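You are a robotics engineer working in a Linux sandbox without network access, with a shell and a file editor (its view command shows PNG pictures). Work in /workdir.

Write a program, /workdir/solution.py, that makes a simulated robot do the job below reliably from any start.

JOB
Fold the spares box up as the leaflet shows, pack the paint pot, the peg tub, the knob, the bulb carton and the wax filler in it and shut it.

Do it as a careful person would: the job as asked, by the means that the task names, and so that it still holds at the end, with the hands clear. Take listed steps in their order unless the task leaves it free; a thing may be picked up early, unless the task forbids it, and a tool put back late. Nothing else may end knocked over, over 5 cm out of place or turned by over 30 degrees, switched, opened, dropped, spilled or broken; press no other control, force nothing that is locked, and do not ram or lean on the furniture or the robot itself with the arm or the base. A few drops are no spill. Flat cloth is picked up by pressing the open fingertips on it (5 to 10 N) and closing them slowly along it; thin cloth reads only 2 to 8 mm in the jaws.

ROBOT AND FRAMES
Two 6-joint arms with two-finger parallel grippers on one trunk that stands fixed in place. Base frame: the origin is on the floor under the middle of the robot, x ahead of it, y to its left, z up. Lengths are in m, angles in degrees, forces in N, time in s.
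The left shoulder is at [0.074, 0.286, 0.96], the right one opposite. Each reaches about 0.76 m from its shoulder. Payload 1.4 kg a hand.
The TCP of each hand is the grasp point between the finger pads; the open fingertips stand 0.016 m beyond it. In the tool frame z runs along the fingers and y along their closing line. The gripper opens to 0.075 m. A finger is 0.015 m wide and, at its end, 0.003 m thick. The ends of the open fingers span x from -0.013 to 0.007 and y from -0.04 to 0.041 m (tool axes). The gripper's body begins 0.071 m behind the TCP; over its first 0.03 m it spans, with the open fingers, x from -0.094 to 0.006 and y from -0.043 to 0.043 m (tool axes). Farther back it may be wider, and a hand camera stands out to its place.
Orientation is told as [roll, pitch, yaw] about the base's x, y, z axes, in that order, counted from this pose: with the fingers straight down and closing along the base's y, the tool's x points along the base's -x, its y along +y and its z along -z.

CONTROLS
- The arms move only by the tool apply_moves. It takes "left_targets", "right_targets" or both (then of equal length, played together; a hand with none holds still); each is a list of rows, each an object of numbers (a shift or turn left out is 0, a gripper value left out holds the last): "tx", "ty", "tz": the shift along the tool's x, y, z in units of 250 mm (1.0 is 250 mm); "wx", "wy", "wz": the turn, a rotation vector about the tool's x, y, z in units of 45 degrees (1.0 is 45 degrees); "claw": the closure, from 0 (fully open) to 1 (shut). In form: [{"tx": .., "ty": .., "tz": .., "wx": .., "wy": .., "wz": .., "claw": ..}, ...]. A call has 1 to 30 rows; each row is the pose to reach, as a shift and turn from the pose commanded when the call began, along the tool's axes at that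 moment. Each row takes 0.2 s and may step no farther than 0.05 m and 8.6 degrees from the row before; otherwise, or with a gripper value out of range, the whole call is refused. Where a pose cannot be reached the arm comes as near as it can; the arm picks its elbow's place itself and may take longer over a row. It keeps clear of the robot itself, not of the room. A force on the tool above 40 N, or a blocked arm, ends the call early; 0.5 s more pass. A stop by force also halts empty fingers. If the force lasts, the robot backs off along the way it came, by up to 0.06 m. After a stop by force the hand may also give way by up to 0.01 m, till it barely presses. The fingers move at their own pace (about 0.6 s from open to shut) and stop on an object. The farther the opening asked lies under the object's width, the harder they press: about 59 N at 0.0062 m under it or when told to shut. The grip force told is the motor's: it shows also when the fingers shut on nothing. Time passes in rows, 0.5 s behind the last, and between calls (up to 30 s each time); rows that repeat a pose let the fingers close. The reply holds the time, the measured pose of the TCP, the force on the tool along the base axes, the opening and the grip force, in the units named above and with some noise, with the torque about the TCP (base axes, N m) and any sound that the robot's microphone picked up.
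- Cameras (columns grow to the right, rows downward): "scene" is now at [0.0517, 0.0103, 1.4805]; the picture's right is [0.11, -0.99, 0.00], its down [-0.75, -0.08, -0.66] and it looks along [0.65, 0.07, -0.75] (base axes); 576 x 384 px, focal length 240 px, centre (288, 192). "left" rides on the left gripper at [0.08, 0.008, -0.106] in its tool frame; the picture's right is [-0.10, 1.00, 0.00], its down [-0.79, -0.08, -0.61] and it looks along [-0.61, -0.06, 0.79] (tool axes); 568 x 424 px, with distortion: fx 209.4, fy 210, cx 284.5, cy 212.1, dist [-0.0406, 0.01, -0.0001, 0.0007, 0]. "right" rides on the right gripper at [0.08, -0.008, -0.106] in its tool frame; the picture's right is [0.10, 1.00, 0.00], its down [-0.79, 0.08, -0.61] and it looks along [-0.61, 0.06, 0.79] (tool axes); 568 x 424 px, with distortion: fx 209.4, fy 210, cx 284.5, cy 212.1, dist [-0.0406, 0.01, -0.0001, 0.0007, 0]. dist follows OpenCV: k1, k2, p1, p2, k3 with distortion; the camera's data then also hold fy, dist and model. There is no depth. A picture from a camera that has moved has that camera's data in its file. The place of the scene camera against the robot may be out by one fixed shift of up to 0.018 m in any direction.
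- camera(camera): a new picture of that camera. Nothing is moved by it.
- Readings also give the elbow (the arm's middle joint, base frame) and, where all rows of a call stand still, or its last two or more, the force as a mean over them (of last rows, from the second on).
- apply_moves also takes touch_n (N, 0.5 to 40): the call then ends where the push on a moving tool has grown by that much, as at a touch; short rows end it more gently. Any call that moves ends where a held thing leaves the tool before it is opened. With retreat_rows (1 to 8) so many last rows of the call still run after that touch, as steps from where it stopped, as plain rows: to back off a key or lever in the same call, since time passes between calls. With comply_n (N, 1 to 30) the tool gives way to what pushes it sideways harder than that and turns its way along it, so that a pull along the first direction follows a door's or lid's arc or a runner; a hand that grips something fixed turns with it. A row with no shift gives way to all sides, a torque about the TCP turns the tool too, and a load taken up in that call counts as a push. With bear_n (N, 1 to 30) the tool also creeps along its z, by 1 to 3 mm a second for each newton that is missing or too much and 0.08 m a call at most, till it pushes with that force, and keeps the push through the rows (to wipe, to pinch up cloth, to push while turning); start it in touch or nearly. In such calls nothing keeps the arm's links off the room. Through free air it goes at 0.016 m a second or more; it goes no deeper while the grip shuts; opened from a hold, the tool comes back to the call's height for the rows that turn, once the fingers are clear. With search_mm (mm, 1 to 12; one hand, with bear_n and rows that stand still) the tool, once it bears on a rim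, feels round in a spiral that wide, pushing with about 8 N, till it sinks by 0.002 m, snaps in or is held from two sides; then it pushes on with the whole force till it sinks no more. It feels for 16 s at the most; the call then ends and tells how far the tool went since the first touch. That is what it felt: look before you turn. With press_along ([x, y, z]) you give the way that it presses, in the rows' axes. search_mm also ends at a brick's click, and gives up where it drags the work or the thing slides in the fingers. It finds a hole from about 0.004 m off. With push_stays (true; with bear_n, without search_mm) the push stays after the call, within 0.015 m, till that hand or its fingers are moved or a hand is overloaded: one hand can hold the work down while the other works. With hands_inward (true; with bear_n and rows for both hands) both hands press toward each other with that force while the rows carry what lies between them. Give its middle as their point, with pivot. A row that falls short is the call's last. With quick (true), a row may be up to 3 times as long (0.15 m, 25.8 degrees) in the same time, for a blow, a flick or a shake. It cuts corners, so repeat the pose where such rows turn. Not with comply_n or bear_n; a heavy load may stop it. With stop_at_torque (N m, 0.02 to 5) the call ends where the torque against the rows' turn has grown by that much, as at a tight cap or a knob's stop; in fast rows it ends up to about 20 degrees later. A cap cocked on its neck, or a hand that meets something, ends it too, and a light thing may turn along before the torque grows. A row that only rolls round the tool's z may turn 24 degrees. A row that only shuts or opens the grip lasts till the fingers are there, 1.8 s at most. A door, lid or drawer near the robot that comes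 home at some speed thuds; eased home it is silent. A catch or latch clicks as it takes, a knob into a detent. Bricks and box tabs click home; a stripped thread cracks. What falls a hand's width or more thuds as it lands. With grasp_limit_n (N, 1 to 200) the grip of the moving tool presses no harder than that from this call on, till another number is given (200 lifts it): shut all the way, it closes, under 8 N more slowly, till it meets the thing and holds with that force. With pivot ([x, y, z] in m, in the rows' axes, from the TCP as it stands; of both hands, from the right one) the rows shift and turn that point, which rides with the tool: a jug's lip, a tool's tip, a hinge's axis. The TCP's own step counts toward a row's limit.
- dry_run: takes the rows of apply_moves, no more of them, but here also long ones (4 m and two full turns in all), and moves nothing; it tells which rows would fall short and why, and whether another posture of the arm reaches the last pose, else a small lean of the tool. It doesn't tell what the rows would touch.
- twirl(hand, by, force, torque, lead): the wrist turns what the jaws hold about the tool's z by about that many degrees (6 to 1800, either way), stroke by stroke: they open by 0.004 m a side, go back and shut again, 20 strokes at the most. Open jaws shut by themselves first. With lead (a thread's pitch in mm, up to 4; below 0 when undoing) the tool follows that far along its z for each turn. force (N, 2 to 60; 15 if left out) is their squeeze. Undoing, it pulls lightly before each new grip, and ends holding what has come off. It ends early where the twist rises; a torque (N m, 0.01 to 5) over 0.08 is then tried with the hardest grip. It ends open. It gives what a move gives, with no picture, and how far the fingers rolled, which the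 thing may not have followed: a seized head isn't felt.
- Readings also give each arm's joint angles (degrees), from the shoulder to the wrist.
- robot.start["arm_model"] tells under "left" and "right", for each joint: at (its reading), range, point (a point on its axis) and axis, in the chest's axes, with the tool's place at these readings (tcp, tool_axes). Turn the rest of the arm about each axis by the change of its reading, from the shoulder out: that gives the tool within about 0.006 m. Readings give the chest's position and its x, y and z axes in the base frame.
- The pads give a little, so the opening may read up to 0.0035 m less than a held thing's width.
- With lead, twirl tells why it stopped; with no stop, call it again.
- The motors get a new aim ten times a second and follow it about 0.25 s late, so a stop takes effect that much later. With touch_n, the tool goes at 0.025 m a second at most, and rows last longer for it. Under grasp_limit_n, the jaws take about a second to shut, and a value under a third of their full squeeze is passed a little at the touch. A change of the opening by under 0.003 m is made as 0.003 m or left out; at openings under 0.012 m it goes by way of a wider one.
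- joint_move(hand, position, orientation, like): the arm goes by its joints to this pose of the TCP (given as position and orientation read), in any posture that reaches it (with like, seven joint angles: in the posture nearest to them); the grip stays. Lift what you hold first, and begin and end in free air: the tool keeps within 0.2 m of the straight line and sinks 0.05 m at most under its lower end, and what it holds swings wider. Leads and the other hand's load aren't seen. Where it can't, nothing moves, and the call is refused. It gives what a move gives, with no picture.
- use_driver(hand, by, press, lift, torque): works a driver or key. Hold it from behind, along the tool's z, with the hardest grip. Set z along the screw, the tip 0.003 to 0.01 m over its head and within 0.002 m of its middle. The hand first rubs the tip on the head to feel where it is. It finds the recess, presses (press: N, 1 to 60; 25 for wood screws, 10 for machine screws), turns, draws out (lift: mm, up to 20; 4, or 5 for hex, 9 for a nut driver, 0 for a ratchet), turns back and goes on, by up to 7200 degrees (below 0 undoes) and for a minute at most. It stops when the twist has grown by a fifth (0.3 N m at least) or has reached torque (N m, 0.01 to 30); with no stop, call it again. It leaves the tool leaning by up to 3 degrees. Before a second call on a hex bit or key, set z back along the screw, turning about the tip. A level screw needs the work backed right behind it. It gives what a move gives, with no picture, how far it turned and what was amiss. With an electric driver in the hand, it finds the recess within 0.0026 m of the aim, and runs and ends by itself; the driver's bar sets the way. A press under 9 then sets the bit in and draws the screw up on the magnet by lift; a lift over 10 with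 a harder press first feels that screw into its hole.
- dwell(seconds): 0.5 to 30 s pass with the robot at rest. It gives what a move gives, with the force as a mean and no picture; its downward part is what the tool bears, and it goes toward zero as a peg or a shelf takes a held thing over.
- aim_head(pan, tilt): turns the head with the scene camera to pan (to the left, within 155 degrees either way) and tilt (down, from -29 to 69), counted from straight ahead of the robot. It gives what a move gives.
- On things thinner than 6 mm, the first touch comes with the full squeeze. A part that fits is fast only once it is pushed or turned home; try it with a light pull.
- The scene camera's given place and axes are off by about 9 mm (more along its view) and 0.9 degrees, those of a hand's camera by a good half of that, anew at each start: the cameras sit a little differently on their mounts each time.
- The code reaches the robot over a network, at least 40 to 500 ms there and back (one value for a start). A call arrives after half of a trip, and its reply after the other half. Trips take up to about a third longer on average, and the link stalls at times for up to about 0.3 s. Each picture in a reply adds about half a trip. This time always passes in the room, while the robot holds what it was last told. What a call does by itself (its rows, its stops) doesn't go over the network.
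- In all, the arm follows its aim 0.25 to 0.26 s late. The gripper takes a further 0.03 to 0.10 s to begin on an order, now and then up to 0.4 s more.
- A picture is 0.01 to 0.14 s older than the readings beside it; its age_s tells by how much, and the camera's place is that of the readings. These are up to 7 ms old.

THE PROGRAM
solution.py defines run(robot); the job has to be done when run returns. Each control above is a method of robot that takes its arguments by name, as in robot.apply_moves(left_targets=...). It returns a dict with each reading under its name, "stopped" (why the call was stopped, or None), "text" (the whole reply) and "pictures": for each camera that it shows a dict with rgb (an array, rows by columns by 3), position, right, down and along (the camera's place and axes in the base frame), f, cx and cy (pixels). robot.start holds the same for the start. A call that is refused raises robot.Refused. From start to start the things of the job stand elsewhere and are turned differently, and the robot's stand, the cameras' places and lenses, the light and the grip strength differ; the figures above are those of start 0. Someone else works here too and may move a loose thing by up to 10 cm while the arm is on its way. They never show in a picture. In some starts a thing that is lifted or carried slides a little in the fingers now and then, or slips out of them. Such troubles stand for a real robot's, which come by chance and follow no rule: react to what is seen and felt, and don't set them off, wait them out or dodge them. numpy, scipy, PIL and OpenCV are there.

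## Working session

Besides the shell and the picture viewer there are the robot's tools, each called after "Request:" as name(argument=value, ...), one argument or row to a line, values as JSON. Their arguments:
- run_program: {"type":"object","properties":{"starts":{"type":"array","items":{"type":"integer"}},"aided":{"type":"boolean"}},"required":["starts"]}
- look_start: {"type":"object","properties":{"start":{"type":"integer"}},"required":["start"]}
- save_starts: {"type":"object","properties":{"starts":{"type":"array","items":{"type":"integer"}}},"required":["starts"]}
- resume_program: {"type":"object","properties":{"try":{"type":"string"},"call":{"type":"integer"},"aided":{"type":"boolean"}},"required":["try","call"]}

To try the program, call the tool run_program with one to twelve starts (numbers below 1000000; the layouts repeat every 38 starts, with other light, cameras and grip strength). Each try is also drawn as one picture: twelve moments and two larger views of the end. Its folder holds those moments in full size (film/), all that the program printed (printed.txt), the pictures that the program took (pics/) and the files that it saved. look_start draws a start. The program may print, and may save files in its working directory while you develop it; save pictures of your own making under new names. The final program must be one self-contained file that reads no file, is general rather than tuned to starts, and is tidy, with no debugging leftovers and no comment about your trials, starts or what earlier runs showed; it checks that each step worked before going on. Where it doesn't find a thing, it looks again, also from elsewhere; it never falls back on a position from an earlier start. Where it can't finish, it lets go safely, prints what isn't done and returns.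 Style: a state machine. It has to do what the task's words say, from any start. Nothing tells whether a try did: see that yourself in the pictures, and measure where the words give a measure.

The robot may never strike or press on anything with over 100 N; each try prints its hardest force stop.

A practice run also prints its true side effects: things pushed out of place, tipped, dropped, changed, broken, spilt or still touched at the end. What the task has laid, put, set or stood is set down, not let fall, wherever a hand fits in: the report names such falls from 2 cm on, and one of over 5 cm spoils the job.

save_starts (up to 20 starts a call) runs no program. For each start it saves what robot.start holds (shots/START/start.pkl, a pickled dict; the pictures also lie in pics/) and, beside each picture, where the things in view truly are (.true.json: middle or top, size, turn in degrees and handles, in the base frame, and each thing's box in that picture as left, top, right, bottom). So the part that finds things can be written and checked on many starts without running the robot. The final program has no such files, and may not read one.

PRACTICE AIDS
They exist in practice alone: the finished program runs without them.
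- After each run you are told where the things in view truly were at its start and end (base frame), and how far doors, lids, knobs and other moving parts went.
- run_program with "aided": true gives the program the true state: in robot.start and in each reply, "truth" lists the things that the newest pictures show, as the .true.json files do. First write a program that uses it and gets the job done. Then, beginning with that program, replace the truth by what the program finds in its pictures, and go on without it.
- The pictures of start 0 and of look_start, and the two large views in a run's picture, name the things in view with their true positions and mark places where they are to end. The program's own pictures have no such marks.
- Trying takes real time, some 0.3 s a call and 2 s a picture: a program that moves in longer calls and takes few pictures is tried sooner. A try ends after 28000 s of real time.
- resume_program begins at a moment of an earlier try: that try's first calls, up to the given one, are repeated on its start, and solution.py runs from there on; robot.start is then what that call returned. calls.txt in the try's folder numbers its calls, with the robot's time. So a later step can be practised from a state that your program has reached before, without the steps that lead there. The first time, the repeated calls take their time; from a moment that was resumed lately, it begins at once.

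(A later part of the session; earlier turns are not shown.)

```bash
cd /workdir && dev/sm 079; cat tmp/p1.out | head -60; wc -l src/*.py
```

```text
0: LS [jaws read 0 mm where they should hold card] LS [jaws read 0 mm where they should hold card] LS [jaws read 0 mm where they should hold card] LS [jaws read 0 mm where they should hold card] give_up Not done: left side. END #184 t=363 cpu=12
1: LS RS LBE LFE RFE RBE FW IW LW TK RW LW+ RW+ BW P P [left arm was stopped: stopped in row 7 (left hand): h] P P [left arm was stopped: out of reach] [a move was stopped: out of reach] [a move was stopped: out of reach] give_up Not done: packing. END #580 t=995 cpu=45
3: LS RS LBE LFE RFE RBE FW IW [tabs did not click home] IW LW TK RW LW+ RW+ BW P P [jaws missed peg tub] P P P P P LID END #834 t=1308 cpu=63
5: LS RS LFE LBE RFE RBE FW IW TK LW RW RW+ LW+ BW P P P P P P P LID END #789 t=1431 cpu=76
7: LS RS LBE RFE LFE RBE FW IW RW TK LW LW+ RW+ BW P P P P P LID [a move was stopped: out of reach] LID [right hand cannot reach] LID [right hand cannot reach] LID [right hand cannot reach] give_up Not done: lid. END #766 t=1202 cpu=57
12: LS give_up Not done: left side. END #145 t=261 cpu=25
15: LS [jaws read 0 mm where they should hold card] LS RS [a move was stopped: stopped in row 8 (right hand): force ] RS LBE LFE RFE RBE FW IW LW TK RW LW+ RW+ BW P P P P P LID END #897 t=1620 cpu=75
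19: LS [jaws read 0 mm where they should hold card] LS [jaws read 0 mm where they should hold card] LS [jaws read 0 mm where they should hold card] LS [jaws read 0 mm where they should hold card] give_up Not done: left side. END #205 t=472 cpu=21
20: LS RS LBE LFE RFE RBE FW IW TK LW RW LW+ RW+ BW P P P P P P LID [right hand cannot reach] [right hand cannot reach] [right hand cannot reach] [right hand cannot reach] give_up Not done: lid. END #832 t=1394 cpu=111
23: LS RS LFE RFE RBE LBE FW IW TK LW RW LW+ RW+ BW P P P P P LID [right hand cannot reach] END #763 t=1332 cpu=61
31: LS [jaws read 0 mm where they should hold card] LS [jaws read 0 mm where they should hold card] LS [jaws read 0 mm where they should hold card] LS [jaws read 0 mm where they should hold card] give_up Not done: left side. END #204 t=381 cpu=22
36: LS RS LBE LFE RFE RBE FW IW [tabs did not click home] IW LW TK RW LW+ RW+ [left arm was stopped: out of reach] [a move was stopped: out of reach] [a move was stopped: out of reach] give_up Not done: right lid wing further. END #621 t=1068 cpu=43
fine: 0 1 2 4 5 6 8 9 10 12 13 14 15 16 17 18 19 21 22 23 24 25 26 27 28 29 31 32 34 35 36 37
3: 
 RW 11 [ 34  22 -16] [38, ('front', 0), 0]  R twist_up:138 far 11; L fold_lid:277 trunk 11; R fold_lid:276 room 11; box 12
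7: 
 TK 28 [36 -6 80] [30, ('side', 5), 1] !there is no  box 31
11: 
 LID 10 [ 43   6 -24] [-1, 25, 20]  L let_go:70 j6 10; L tuck_fla:365 trunk 10; box 10
20: 
 LS 6 [45 22 40] [30, 0, 30, -0.045]  R start_si:108 room 6; L fold_sid:160 trunk 7; R start_si:100 far 11; L fold_sid:160 room 11
30: 
 LS -2 [49 24  8] [20, 0.04, 30, -0.045]  L fold_sid:160 room -2; R start_si:108 room -2; box 5
 RS 8 [37 20 20] [38, -0.04, 15, 0.035]  R fold_sid:163 room 8; box 9; R twist_up:138 far 10; R twist_up:138 trunk 11
 RBE 2 [35 22  4] [45, 20, 20]  L let_go:70 room 2; L let_go:70 trunk 2; R fold_ear:193 far 3; box 5
 RW 1 [30 16 18] [38, ('side', -10), 0]  R fold_lid:281 room 1; L fold_lid:277 trunk 5
33: 
 RW 11 [31 11 38] [38, ('side', -10), 0]  R fold_lid:281 room 11; R twist_up:138 far 12; L fold_lid:277 trunk 13
   249 src/1_geometry.py
   127 src/2_box.py
   301 src/3_vision.py
   113 src/3b_spares.py
   220 src/4_rig.py
   244 src/5_plan.py
   114 src/5b_packplan.py
   379 src/6_folds.py
   164 src/7_performer.py
   103 src/8_packer.py
   196 src/9_job.py
  2210 total
```

```bash
cd /workdir && cat src/1_geometry.py src/2_box.py
```

```text
"""Fold the spares box as the leaflet shows, pack the five spares in it and shut it.

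Lengths are in metres and angles in degrees; a pose is a 4 x 4 matrix. There are three frames:
  work frame  the robot's base frame, lowered so that z = 0 is the table top
  box frame   the middle of the box's floor, x towards the lid, y towards its left side
  hand frame  the tool's axes, midway between the fingertips
"""
import collections
import copy
import itertools
from functools import partial

import cv2
import numpy as np
from numpy.linalg import inv, norm
from scipy.optimize import least_squares, minimize
from scipy.spatial.transform import Rotation

X, Y, Z = np.eye(3)
LEFT, RIGHT = 1, -1
DOWN = np.diag([-1.0, 1.0, -1.0, 1.0])  # a hand with its fingers straight down, closing along y
TABLE_GUESS = 0.74  # a common bench height; calibration measures the rest


class Setback(Exception):
    """A step did not go as it should. The hands let go and the job is looked at afresh."""


class Lost(Exception):
    """A spare is not to be seen where it was."""


# ---------------------------------------------------------------------------------------------
# Poses
# ---------------------------------------------------------------------------------------------

def shift(x=0.0, y=0.0, z=0.0):
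    offset = np.stack(np.broadcast_arrays(x, y, z), -1)
    pose = np.tile(np.eye(4), offset.shape[:-1] + (1, 1))
    pose[..., :3, 3] = offset
    return pose


def turn(axis, degrees, about=(0.0, 0.0, 0.0)):
    angle = np.radians(degrees)[..., None, None]
    skew = np.cross(np.eye(3), axis)
    rotation = np.eye(3) + np.sin(angle) * skew + (1 - np.cos(angle)) * (skew @ skew)
    pose = np.tile(np.eye(4), np.shape(degrees) + (1, 1))
    pose[..., :3, :3] = rotation
    pose[..., :3, 3] = about - rotation @ about
    return pose


def placed(x, y, yaw):
    """A pose flat on the table."""
    return shift(x, y) @ turn(Z, yaw)


def place_of(pose):
    """The x, y and yaw of a pose that is flat on the table."""
    return np.array([pose[0, 3], pose[1, 3], np.degrees(np.arctan2(pose[1, 0], pose[0, 0]))])


def pose_from(vector):
    """A pose from a shift and a rotation vector in radians."""
    pose = shift(*vector[:3])
    pose[:3, :3] = Rotation.from_rotvec(vector[3:]).as_matrix()
    return pose


def vector_from(pose):
    return np.r_[pose[:3, 3], Rotation.from_matrix(pose[:3, :3]).as_rotvec()]


def carry(pose, points):
    """Points given in a pose's frame, in the frame that the pose is given in."""
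    return points @ np.swapaxes(pose[..., :3, :3], -1, -2) + pose[..., None, :3, 3]


def raised(pose, height):
    return shift(z=height) @ pose


def backed(pose, distance):
    """A hand pose drawn back along the fingers."""
    return pose @ shift(z=-distance)


def span(first, last, step=8.0):
    return np.linspace(first, last, int(np.ceil(abs(last - first) / step)) + 1)


def wrap(degrees, period=360.0):
    return (degrees + period / 2) % period - period / 2


def unit(vectors):
    return vectors / (norm(vectors, axis=-1, keepdims=True) + 1e-12)


def cos_sin(degrees):
    return np.cos(np.radians(degrees)), np.sin(np.radians(degrees))


# ---------------------------------------------------------------------------------------------
# The arms
# ---------------------------------------------------------------------------------------------

FULL_GAP = 0.075
TIP_FROM_TCP = shift(z=0.016)
UPPER_ARM, FOREARM, FOREARM_DROP, WRIST = 0.264, 0.245, 0.06, 0.074
TIP_FROM_WRIST = np.array([0.044, 0.0, 0.1823])
WRIST_TO_TOOL = np.array([[0, 0, 1, 0], [0, 1, 0, 0], [-1, 0, 0, 0], [0, 0, 0, 1.0]])
JOINT_RANGE = np.array([[-148, -88, 2, -88, 2, -118], [173, 118, 175, 88, 178, 118.0]])
BEAM_FRONT, BEAM_TOP, FOOT_TOP = 0.177, 0.875 - TABLE_GUESS, 0.99 - TABLE_GUESS
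JOINT_STIFFNESS = np.radians([80, 80, 80, 10, 10, 10])  # N m for each degree
METRES_PER_DEGREE = 0.0025  # weighs the room left in a joint against a clearance

# Balls (x, y, z, radius) in the hand frame: the gripper's body, the wrist and the camera.
HAND_BALLS = np.array([
    [-0.020, -0.022, -0.108, 0.028], [-0.020, 0.022, -0.108, 0.028],
    [-0.068, -0.022, -0.108, 0.028], [-0.068, 0.022, -0.108, 0.028],
    [-0.044, 0.0, -0.150, 0.035], [-0.044, 0.0, -0.195, 0.038],
    [0.040, 0.0, -0.130, 0.012], [0.085, 0.0, -0.128, 0.026]])
# One finger: x, distance outward from its pad, z, radius.
FINGER_BALLS = np.array([
    [-0.001, 0.001, -0.003, 0.004], [-0.005, 0.002, -0.015, 0.007], [0.0, 0.003, -0.032, 0.007],
    [-0.022, 0.004, -0.032, 0.009], [-0.002, 0.008, -0.058, 0.010], [-0.042, 0.008, -0.058, 0.012]])
FINGER_HULL = np.array([
    [0.007, 0, 0.002], [-0.01, 0, 0.002], [0.007, 0.005, 0.002], [-0.01, 0.005, 0.002],
    [0.009, -0.001, -0.085], [0.009, 0.026, -0.085], [-0.08, 0, -0.085], [-0.08, 0.02, -0.085]])

# The errors of an arm's readings, with the mean and spread expected of each.
ERROR_MEAN = np.r_[[0] * 6, 0, 2, 2, 5, 5, 12, 0, 0, -0.0035, 0, -0.017, 0, [0] * 6]
ERROR_SPREAD = np.r_[[2.3] * 6,  # joint offsets
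                     0.1, 4, 4, 5, 6, 6,  # sag, in degrees for each metre of the hand's lever
                     [0.006] * 3, 0.01, 0.01, 0.001,  # the arm's foot
                     [0.005] * 3, [0.006] * 3]  # the camera's mount


def hand_balls(gap):
    fingers = [FINGER_BALLS * [1, way, 1, 1] + [0, way * gap / 2, 0, 0] for way in (1, -1)]
    return np.vstack(fingers + [HAND_BALLS])


class Arm:
    """Closed-form kinematics of one arm, and what lies between its readings and the truth."""

    def __init__(self, side):
        self.side = side
        self.name = 'left' if side == LEFT else 'right'
        self.foot = np.array([0.06, 0.3 * side, 0.96 - TABLE_GUESS])
        self.axes = np.array([-side * Z, Y, Y, Y, side * Z, -side * Z])
        self.set_errors(ERROR_MEAN, np.eye(4))

    def set_errors(self, errors, stand):
        self.offsets, self.sag = errors[:6], errors[6:12]
        self.stand = stand @ shift(*self.foot) @ pose_from(errors[12:18]) @ shift(*-self.foot)
        self.mount = pose_from(errors[18:])

    def links(self, joints):
        """The frames of the six joints, and that of the hand."""
        seats = (shift(*self.foot), shift(x=0.02), shift(z=UPPER_ARM),
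                 shift(FOREARM, 0, FOREARM_DROP), shift(x=WRIST), WRIST_TO_TOOL)
        angles = np.moveaxis(joints - np.array([0, 0, 90, 0, 90, 0]), -1, 0)
        frames, frame = [], np.eye(4)
        for seat, axis, angle in zip(seats, self.axes, angles):
            frame = frame @ seat @ turn(axis, angle)
            frames.append(frame)
        return frames + [frame @ shift(*TIP_FROM_WRIST)]

    def solve(self, pose):
        """The joint angles for a hand pose, and how far the arm is from full stretch."""
        wrist = pose[..., :3, 3] - pose[..., :3, :3] @ TIP_FROM_WRIST - self.foot
        ahead = unit(wrist * [1, 1, 0])
        across = np.cross(Z, ahead)
        tool_x, fingers = pose[..., :3, 0], pose[..., :3, 2]
        dip = np.arctan2(-fingers[..., 2], (fingers * ahead).sum(-1))
        swing = np.arcsin(np.clip((fingers * across).sum(-1), -1, 1))
        out = (wrist * ahead).sum(-1) - 0.02 - WRIST * np.cos(dip)
        up = wrist[..., 2] + WRIST * np.sin(dip)
        a, b, c = UPPER_ARM, np.hypot(FOREARM, FOREARM_DROP), np.hypot(out, up)
        at_shoulder = np.arccos(np.clip((a * a + c * c - b * b) / (2 * a * c), -1, 1))
        at_elbow = np.arccos(np.clip((a * a + b * b - c * c) / (2 * a * b), -1, 1))
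        shoulder = np.pi / 2 - np.arctan2(up, out) - at_shoulder
        elbow = np.pi / 2 + np.arctan2(FOREARM_DROP, FOREARM) - at_elbow
        unrolled = -ahead * np.sin(dip)[..., None] - Z * np.cos(dip)[..., None]
        roll = np.arctan2((tool_x * np.cross(fingers, unrolled)).sum(-1),
                          (tool_x * unrolled).sum(-1))
        joints = [-self.side * np.arctan2(ahead[..., 1], ahead[..., 0]), shoulder,
                  elbow + np.pi / 2, dip - shoulder - elbow, np.pi / 2 + self.side * swing,
                  -self.side * roll]
        return np.degrees(np.stack(joints, -1)), a + b - c

    def torques(self, joints, force, point=(0.0, 0.0, 0.0)):
        """The torques about the joints of a force at a point of the hand."""
        *frames, hand = self.links(joints)
        point = carry(hand, np.array([point]))[..., 0, :]
        return np.stack([(np.cross(frame[..., :3, :3] @ axis, point - frame[..., :3, 3]) * force).sum(-1)
                         for frame, axis in zip(frames, self.axes)], -1)

    def misreading(self, joints):
        """By how much the joints truly stand off these readings."""
        return self.offsets + self.sag * self.torques(joints, -Z, (-0.03, 0.0, -0.126))

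    def true_pose(self, joints):
        return self.stand @ self.links(joints + self.misreading(joints))[-1]

    def joints_for(self, pose):
        """The readings at which the hand truly is at a pose."""
        joints = self.solve(inv(self.stand) @ pose)[0]
        return joints - self.misreading(joints - self.offsets)

    def pushing(self, pose, force):
        """Where to aim the soft arm so that the fingertips stay at a pose and push with a force."""
        joints = self.joints_for(pose)
        return self.true_pose(joints + self.torques(joints, force) / JOINT_STIFFNESS)

    def reach(self, pose):
        """Rough readings for a pose, and the room that is left in the joints and in stretch."""
        joints, stretch = self.solve(inv(self.stand) @ pose)
        joints = joints - self.offsets
        to_stop = np.minimum(joints - JOINT_RANGE[0], JOINT_RANGE[1] - joints).min(-1)
        return joints, np.minimum(to_stop * METRES_PER_DEGREE, 1.5 * stretch)

    def balls(self, joints):
        """The middles and radii of balls that cover the hand and the forearm."""
        frames = self.links(joints)
        hand = np.vstack([[0.0, 0.0, -0.02, 0.02], HAND_BALLS])
        forearm = np.array([[0.0, 0, 0, 0.055], [0.08, 0, 0.055, 0.04], [0.16, 0, 0.06, 0.035],
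                            [FOREARM, 0, FOREARM_DROP, 0.04]])
        middles = [carry(frames[-1], hand[:, :3]), carry(frames[2], forearm[:, :3])]
        return np.concatenate(middles, -2), np.r_[hand[:, 3], forearm[:, 3]]


def trunk_clearance(middles, radii):
    """How far balls are from the beam that carries the arms and from the arms' feet."""
    x, y, z = np.moveaxis(middles, -1, 0)
    beam = np.hypot(np.maximum(x - BEAM_FRONT, 0), np.maximum(z - BEAM_TOP, 0))
    foot = np.hypot(np.maximum(np.hypot(x - 0.06, abs(y) - 0.3) - 0.075, 0),
                    np.maximum(z - FOOT_TOP, 0))
    return (np.minimum(beam, foot) - radii).min(-1)


def ball_clearance(middles, radii, other_middles, other_radii):
    apart = norm(middles[..., :, None, :] - other_middles[..., None, :, :], axis=-1)
    return (apart - radii[:, None] - other_radii).min((-1, -2))


# ---------------------------------------------------------------------------------------------
# The box: flat panels on creases
# ---------------------------------------------------------------------------------------------

CARD = 0.0028
SIDE_Y, EAR_X, WALL_X, LID_X, FLAP_X, WING_Y = 0.1065, 0.0731, 0.0766, 0.1237, 0.267, 0.1018
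WALL_HEIGHT = 0.0472
SIDE_NAME = {LEFT: 'left', RIGHT: 'right'}


def both_halves(half):
    return half + [(x, -y) for x, y in reversed(half)]


def blank_panels():
    """Rows of name, parent, a point on the crease, the crease's axis and the flat outline."""
    rows = [
        ('floor', None, (0, 0), Z, both_halves([(-WALL_X, SIDE_Y), (WALL_X, SIDE_Y)])),
        ('front wall', 'floor', (-WALL_X, 0), Y, both_halves([(-0.1236, 0.107), (-WALL_X, 0.107)])),
        ('wall top', 'front wall', (-0.1236, 0), Y,
         both_halves([(-0.1304, 0.1035), (-0.1236, 0.1035)])),
        ('inner wall', 'wall top', (-0.1304, 0), Y,
         both_halves([(-0.1765, 0.101), (-0.1304, 0.1035)])),
        ('back wall', 'floor', (WALL_X, 0), -Y, both_halves([(WALL_X, 0.107), (LID_X, 0.107)])),
        ('lid', 'back wall', (LID_X, 0), -Y, both_halves([(LID_X, WING_Y), (FLAP_X, WING_Y)])),
        ('lid flap', 'lid', (FLAP_X, 0), -Y, both_halves([(FLAP_X, 0.0965), (0.3056, 0.087)]))]
    for side, name in SIDE_NAME.items():
        for part, parent, (x, y), axis, outline in (
                ('side', 'floor', (0, SIDE_Y), side * X,
                 [(-EAR_X, SIDE_Y), (-EAR_X, 0.1537), (EAR_X, 0.1537), (EAR_X, SIDE_Y)]),
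                ('front ear', f'{name} side', (-EAR_X, 0), Y,
                 [(-0.134, 0.11), (-0.134, 0.142), (-0.1144, 0.1518), (-EAR_X, 0.1518),
                  (-EAR_X, 0.11)]),
                ('back ear', f'{name} side', (EAR_X, 0), -Y,
                 [(EAR_X, 0.11), (EAR_X, 0.1518), (0.1076, 0.1518), (0.126, 0.142), (0.126, 0.11)]),
                ('lid wing', 'lid', (0, WING_Y), side * X,
                 [(0.1283, WING_Y), (0.1326, 0.115), (0.144, 0.126), (0.171, 0.141),
                  (0.244, 0.141), (0.2594, WING_Y)])):
            outline = [(u, side * v) for u, v in outline][::side]
            rows.append((f'{name} {part}', parent, (x, side * y), axis, outline))
    return rows


class Blank:
    """The cut of the blank, with points along the panels' edges for matching to pictures."""

    def __init__(self):
        self.names, parents, points, axes, outlines = zip(*blank_panels())
        self.parents = [None if name is None else self.names.index(name) for name in parents]
        self.pivots = np.array([(x, y, CARD / 2) for x, y in points])
        self.axes = np.array(axes)
        self.carried_by = np.eye(len(self.names), dtype=bool)
        self.borders = np.tile([0.0, 0.0, -1.0], (len(self.names), 6, 1))
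        self.corners, edges = [], []
        for panel, outline in enumerate(outlines):
            if panel:
                self.carried_by[panel] |= self.carried_by[self.parents[panel]]
            corners = np.array([(x, y, CARD / 2) for x, y in outline])
            self.corners.append(corners)
            for k, (start, end) in enumerate(zip(corners, np.roll(corners, -1, 0))):
                outward = np.cross(Z, unit(end - start))
                self.borders[panel, k] = [*outward[:2], -outward @ start]
                count = int(norm(end - start) / 0.006)
                edges += [(panel, start + (end - start) * (i + 0.5) / count, outward)
                          for i in range(count)]
        self.edge_panels, self.edge_points, self.edge_outward = map(np.array, zip(*edges))

    def beyond(self, flat):
        """How far points (panels, points, 3), each in its panel's frame, are outside of it."""
        lines = self.borders
        return (flat[..., :2] @ np.swapaxes(lines[..., :2], 1, 2) + lines[:, None, :, 2]).max(-1)


BLANK = Blank()


class Box:
    """Where the box lies and how far each crease is folded."""

    def __init__(self, pose, angles=None):
        self.pose = pose
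        self.angles = dict.fromkeys(BLANK.names, 0.0) | (angles or {})

    def changed(self, angles=None, pose=None):
        return Box(self.pose if pose is None else pose, self.angles | (angles or {}))

    def frames(self):
        """For each panel, the pose that takes it from the flat blank to where it is."""
        frames = [self.pose]
        for panel, name in list(enumerate(BLANK.names))[1:]:
            fold = turn(BLANK.axes[panel], self.angles[name], BLANK.pivots[panel])
            frames.append(frames[BLANK.parents[panel]] @ fold)
        return np.array(frames)

    def frame(self, name):
        return self.frames()[BLANK.names.index(name)]

    def edges(self):
        """Points on the panels' edges, the way out of the panel there, and its normal."""
        frames = self.frames()[BLANK.edge_panels]
        points = carry(frames, BLANK.edge_points[:, None])[:, 0]
        outward = np.einsum('nij,nj->ni', frames[:, :3, :3], BLANK.edge_outward)
        return points, outward, frames[:, :3, 2]

    def clearance(self, middles, radii):
        """How far balls (..., balls, 3) are from the card."""
        flat = carry(inv(self.frames()), middles.reshape(-1, 3))
        apart = np.hypot(np.maximum(BLANK.beyond(flat), 0), flat[..., 2] - CARD / 2).min(0)
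        return (apart.reshape(middles.shape[:-1]) - radii - CARD / 2).min(-1)

    def first_hit(self, eye, points):
        """The panel that each ray from the eye through a point meets first (-1: none), and
        how far along the way to that point."""
        to_flat = inv(self.frames())
        origin = carry(to_flat, eye[None])
        rays = carry(to_flat, points) - origin
        along = (CARD / 2 - origin[..., 2]) / (rays[..., 2] + 1e-12)
        inside = BLANK.beyond(origin + rays * along[..., None]) < CARD / 2
        along = np.where(inside & (along > 0), along, np.inf)
        nearest = along.min(0)
        return np.where(np.isfinite(nearest), along.argmin(0), -1), nearest


def in_box(box, points):
    return (abs(carry(inv(box.pose), points)[..., :2]) < [WALL_X, SIDE_Y]).all(-1)
```

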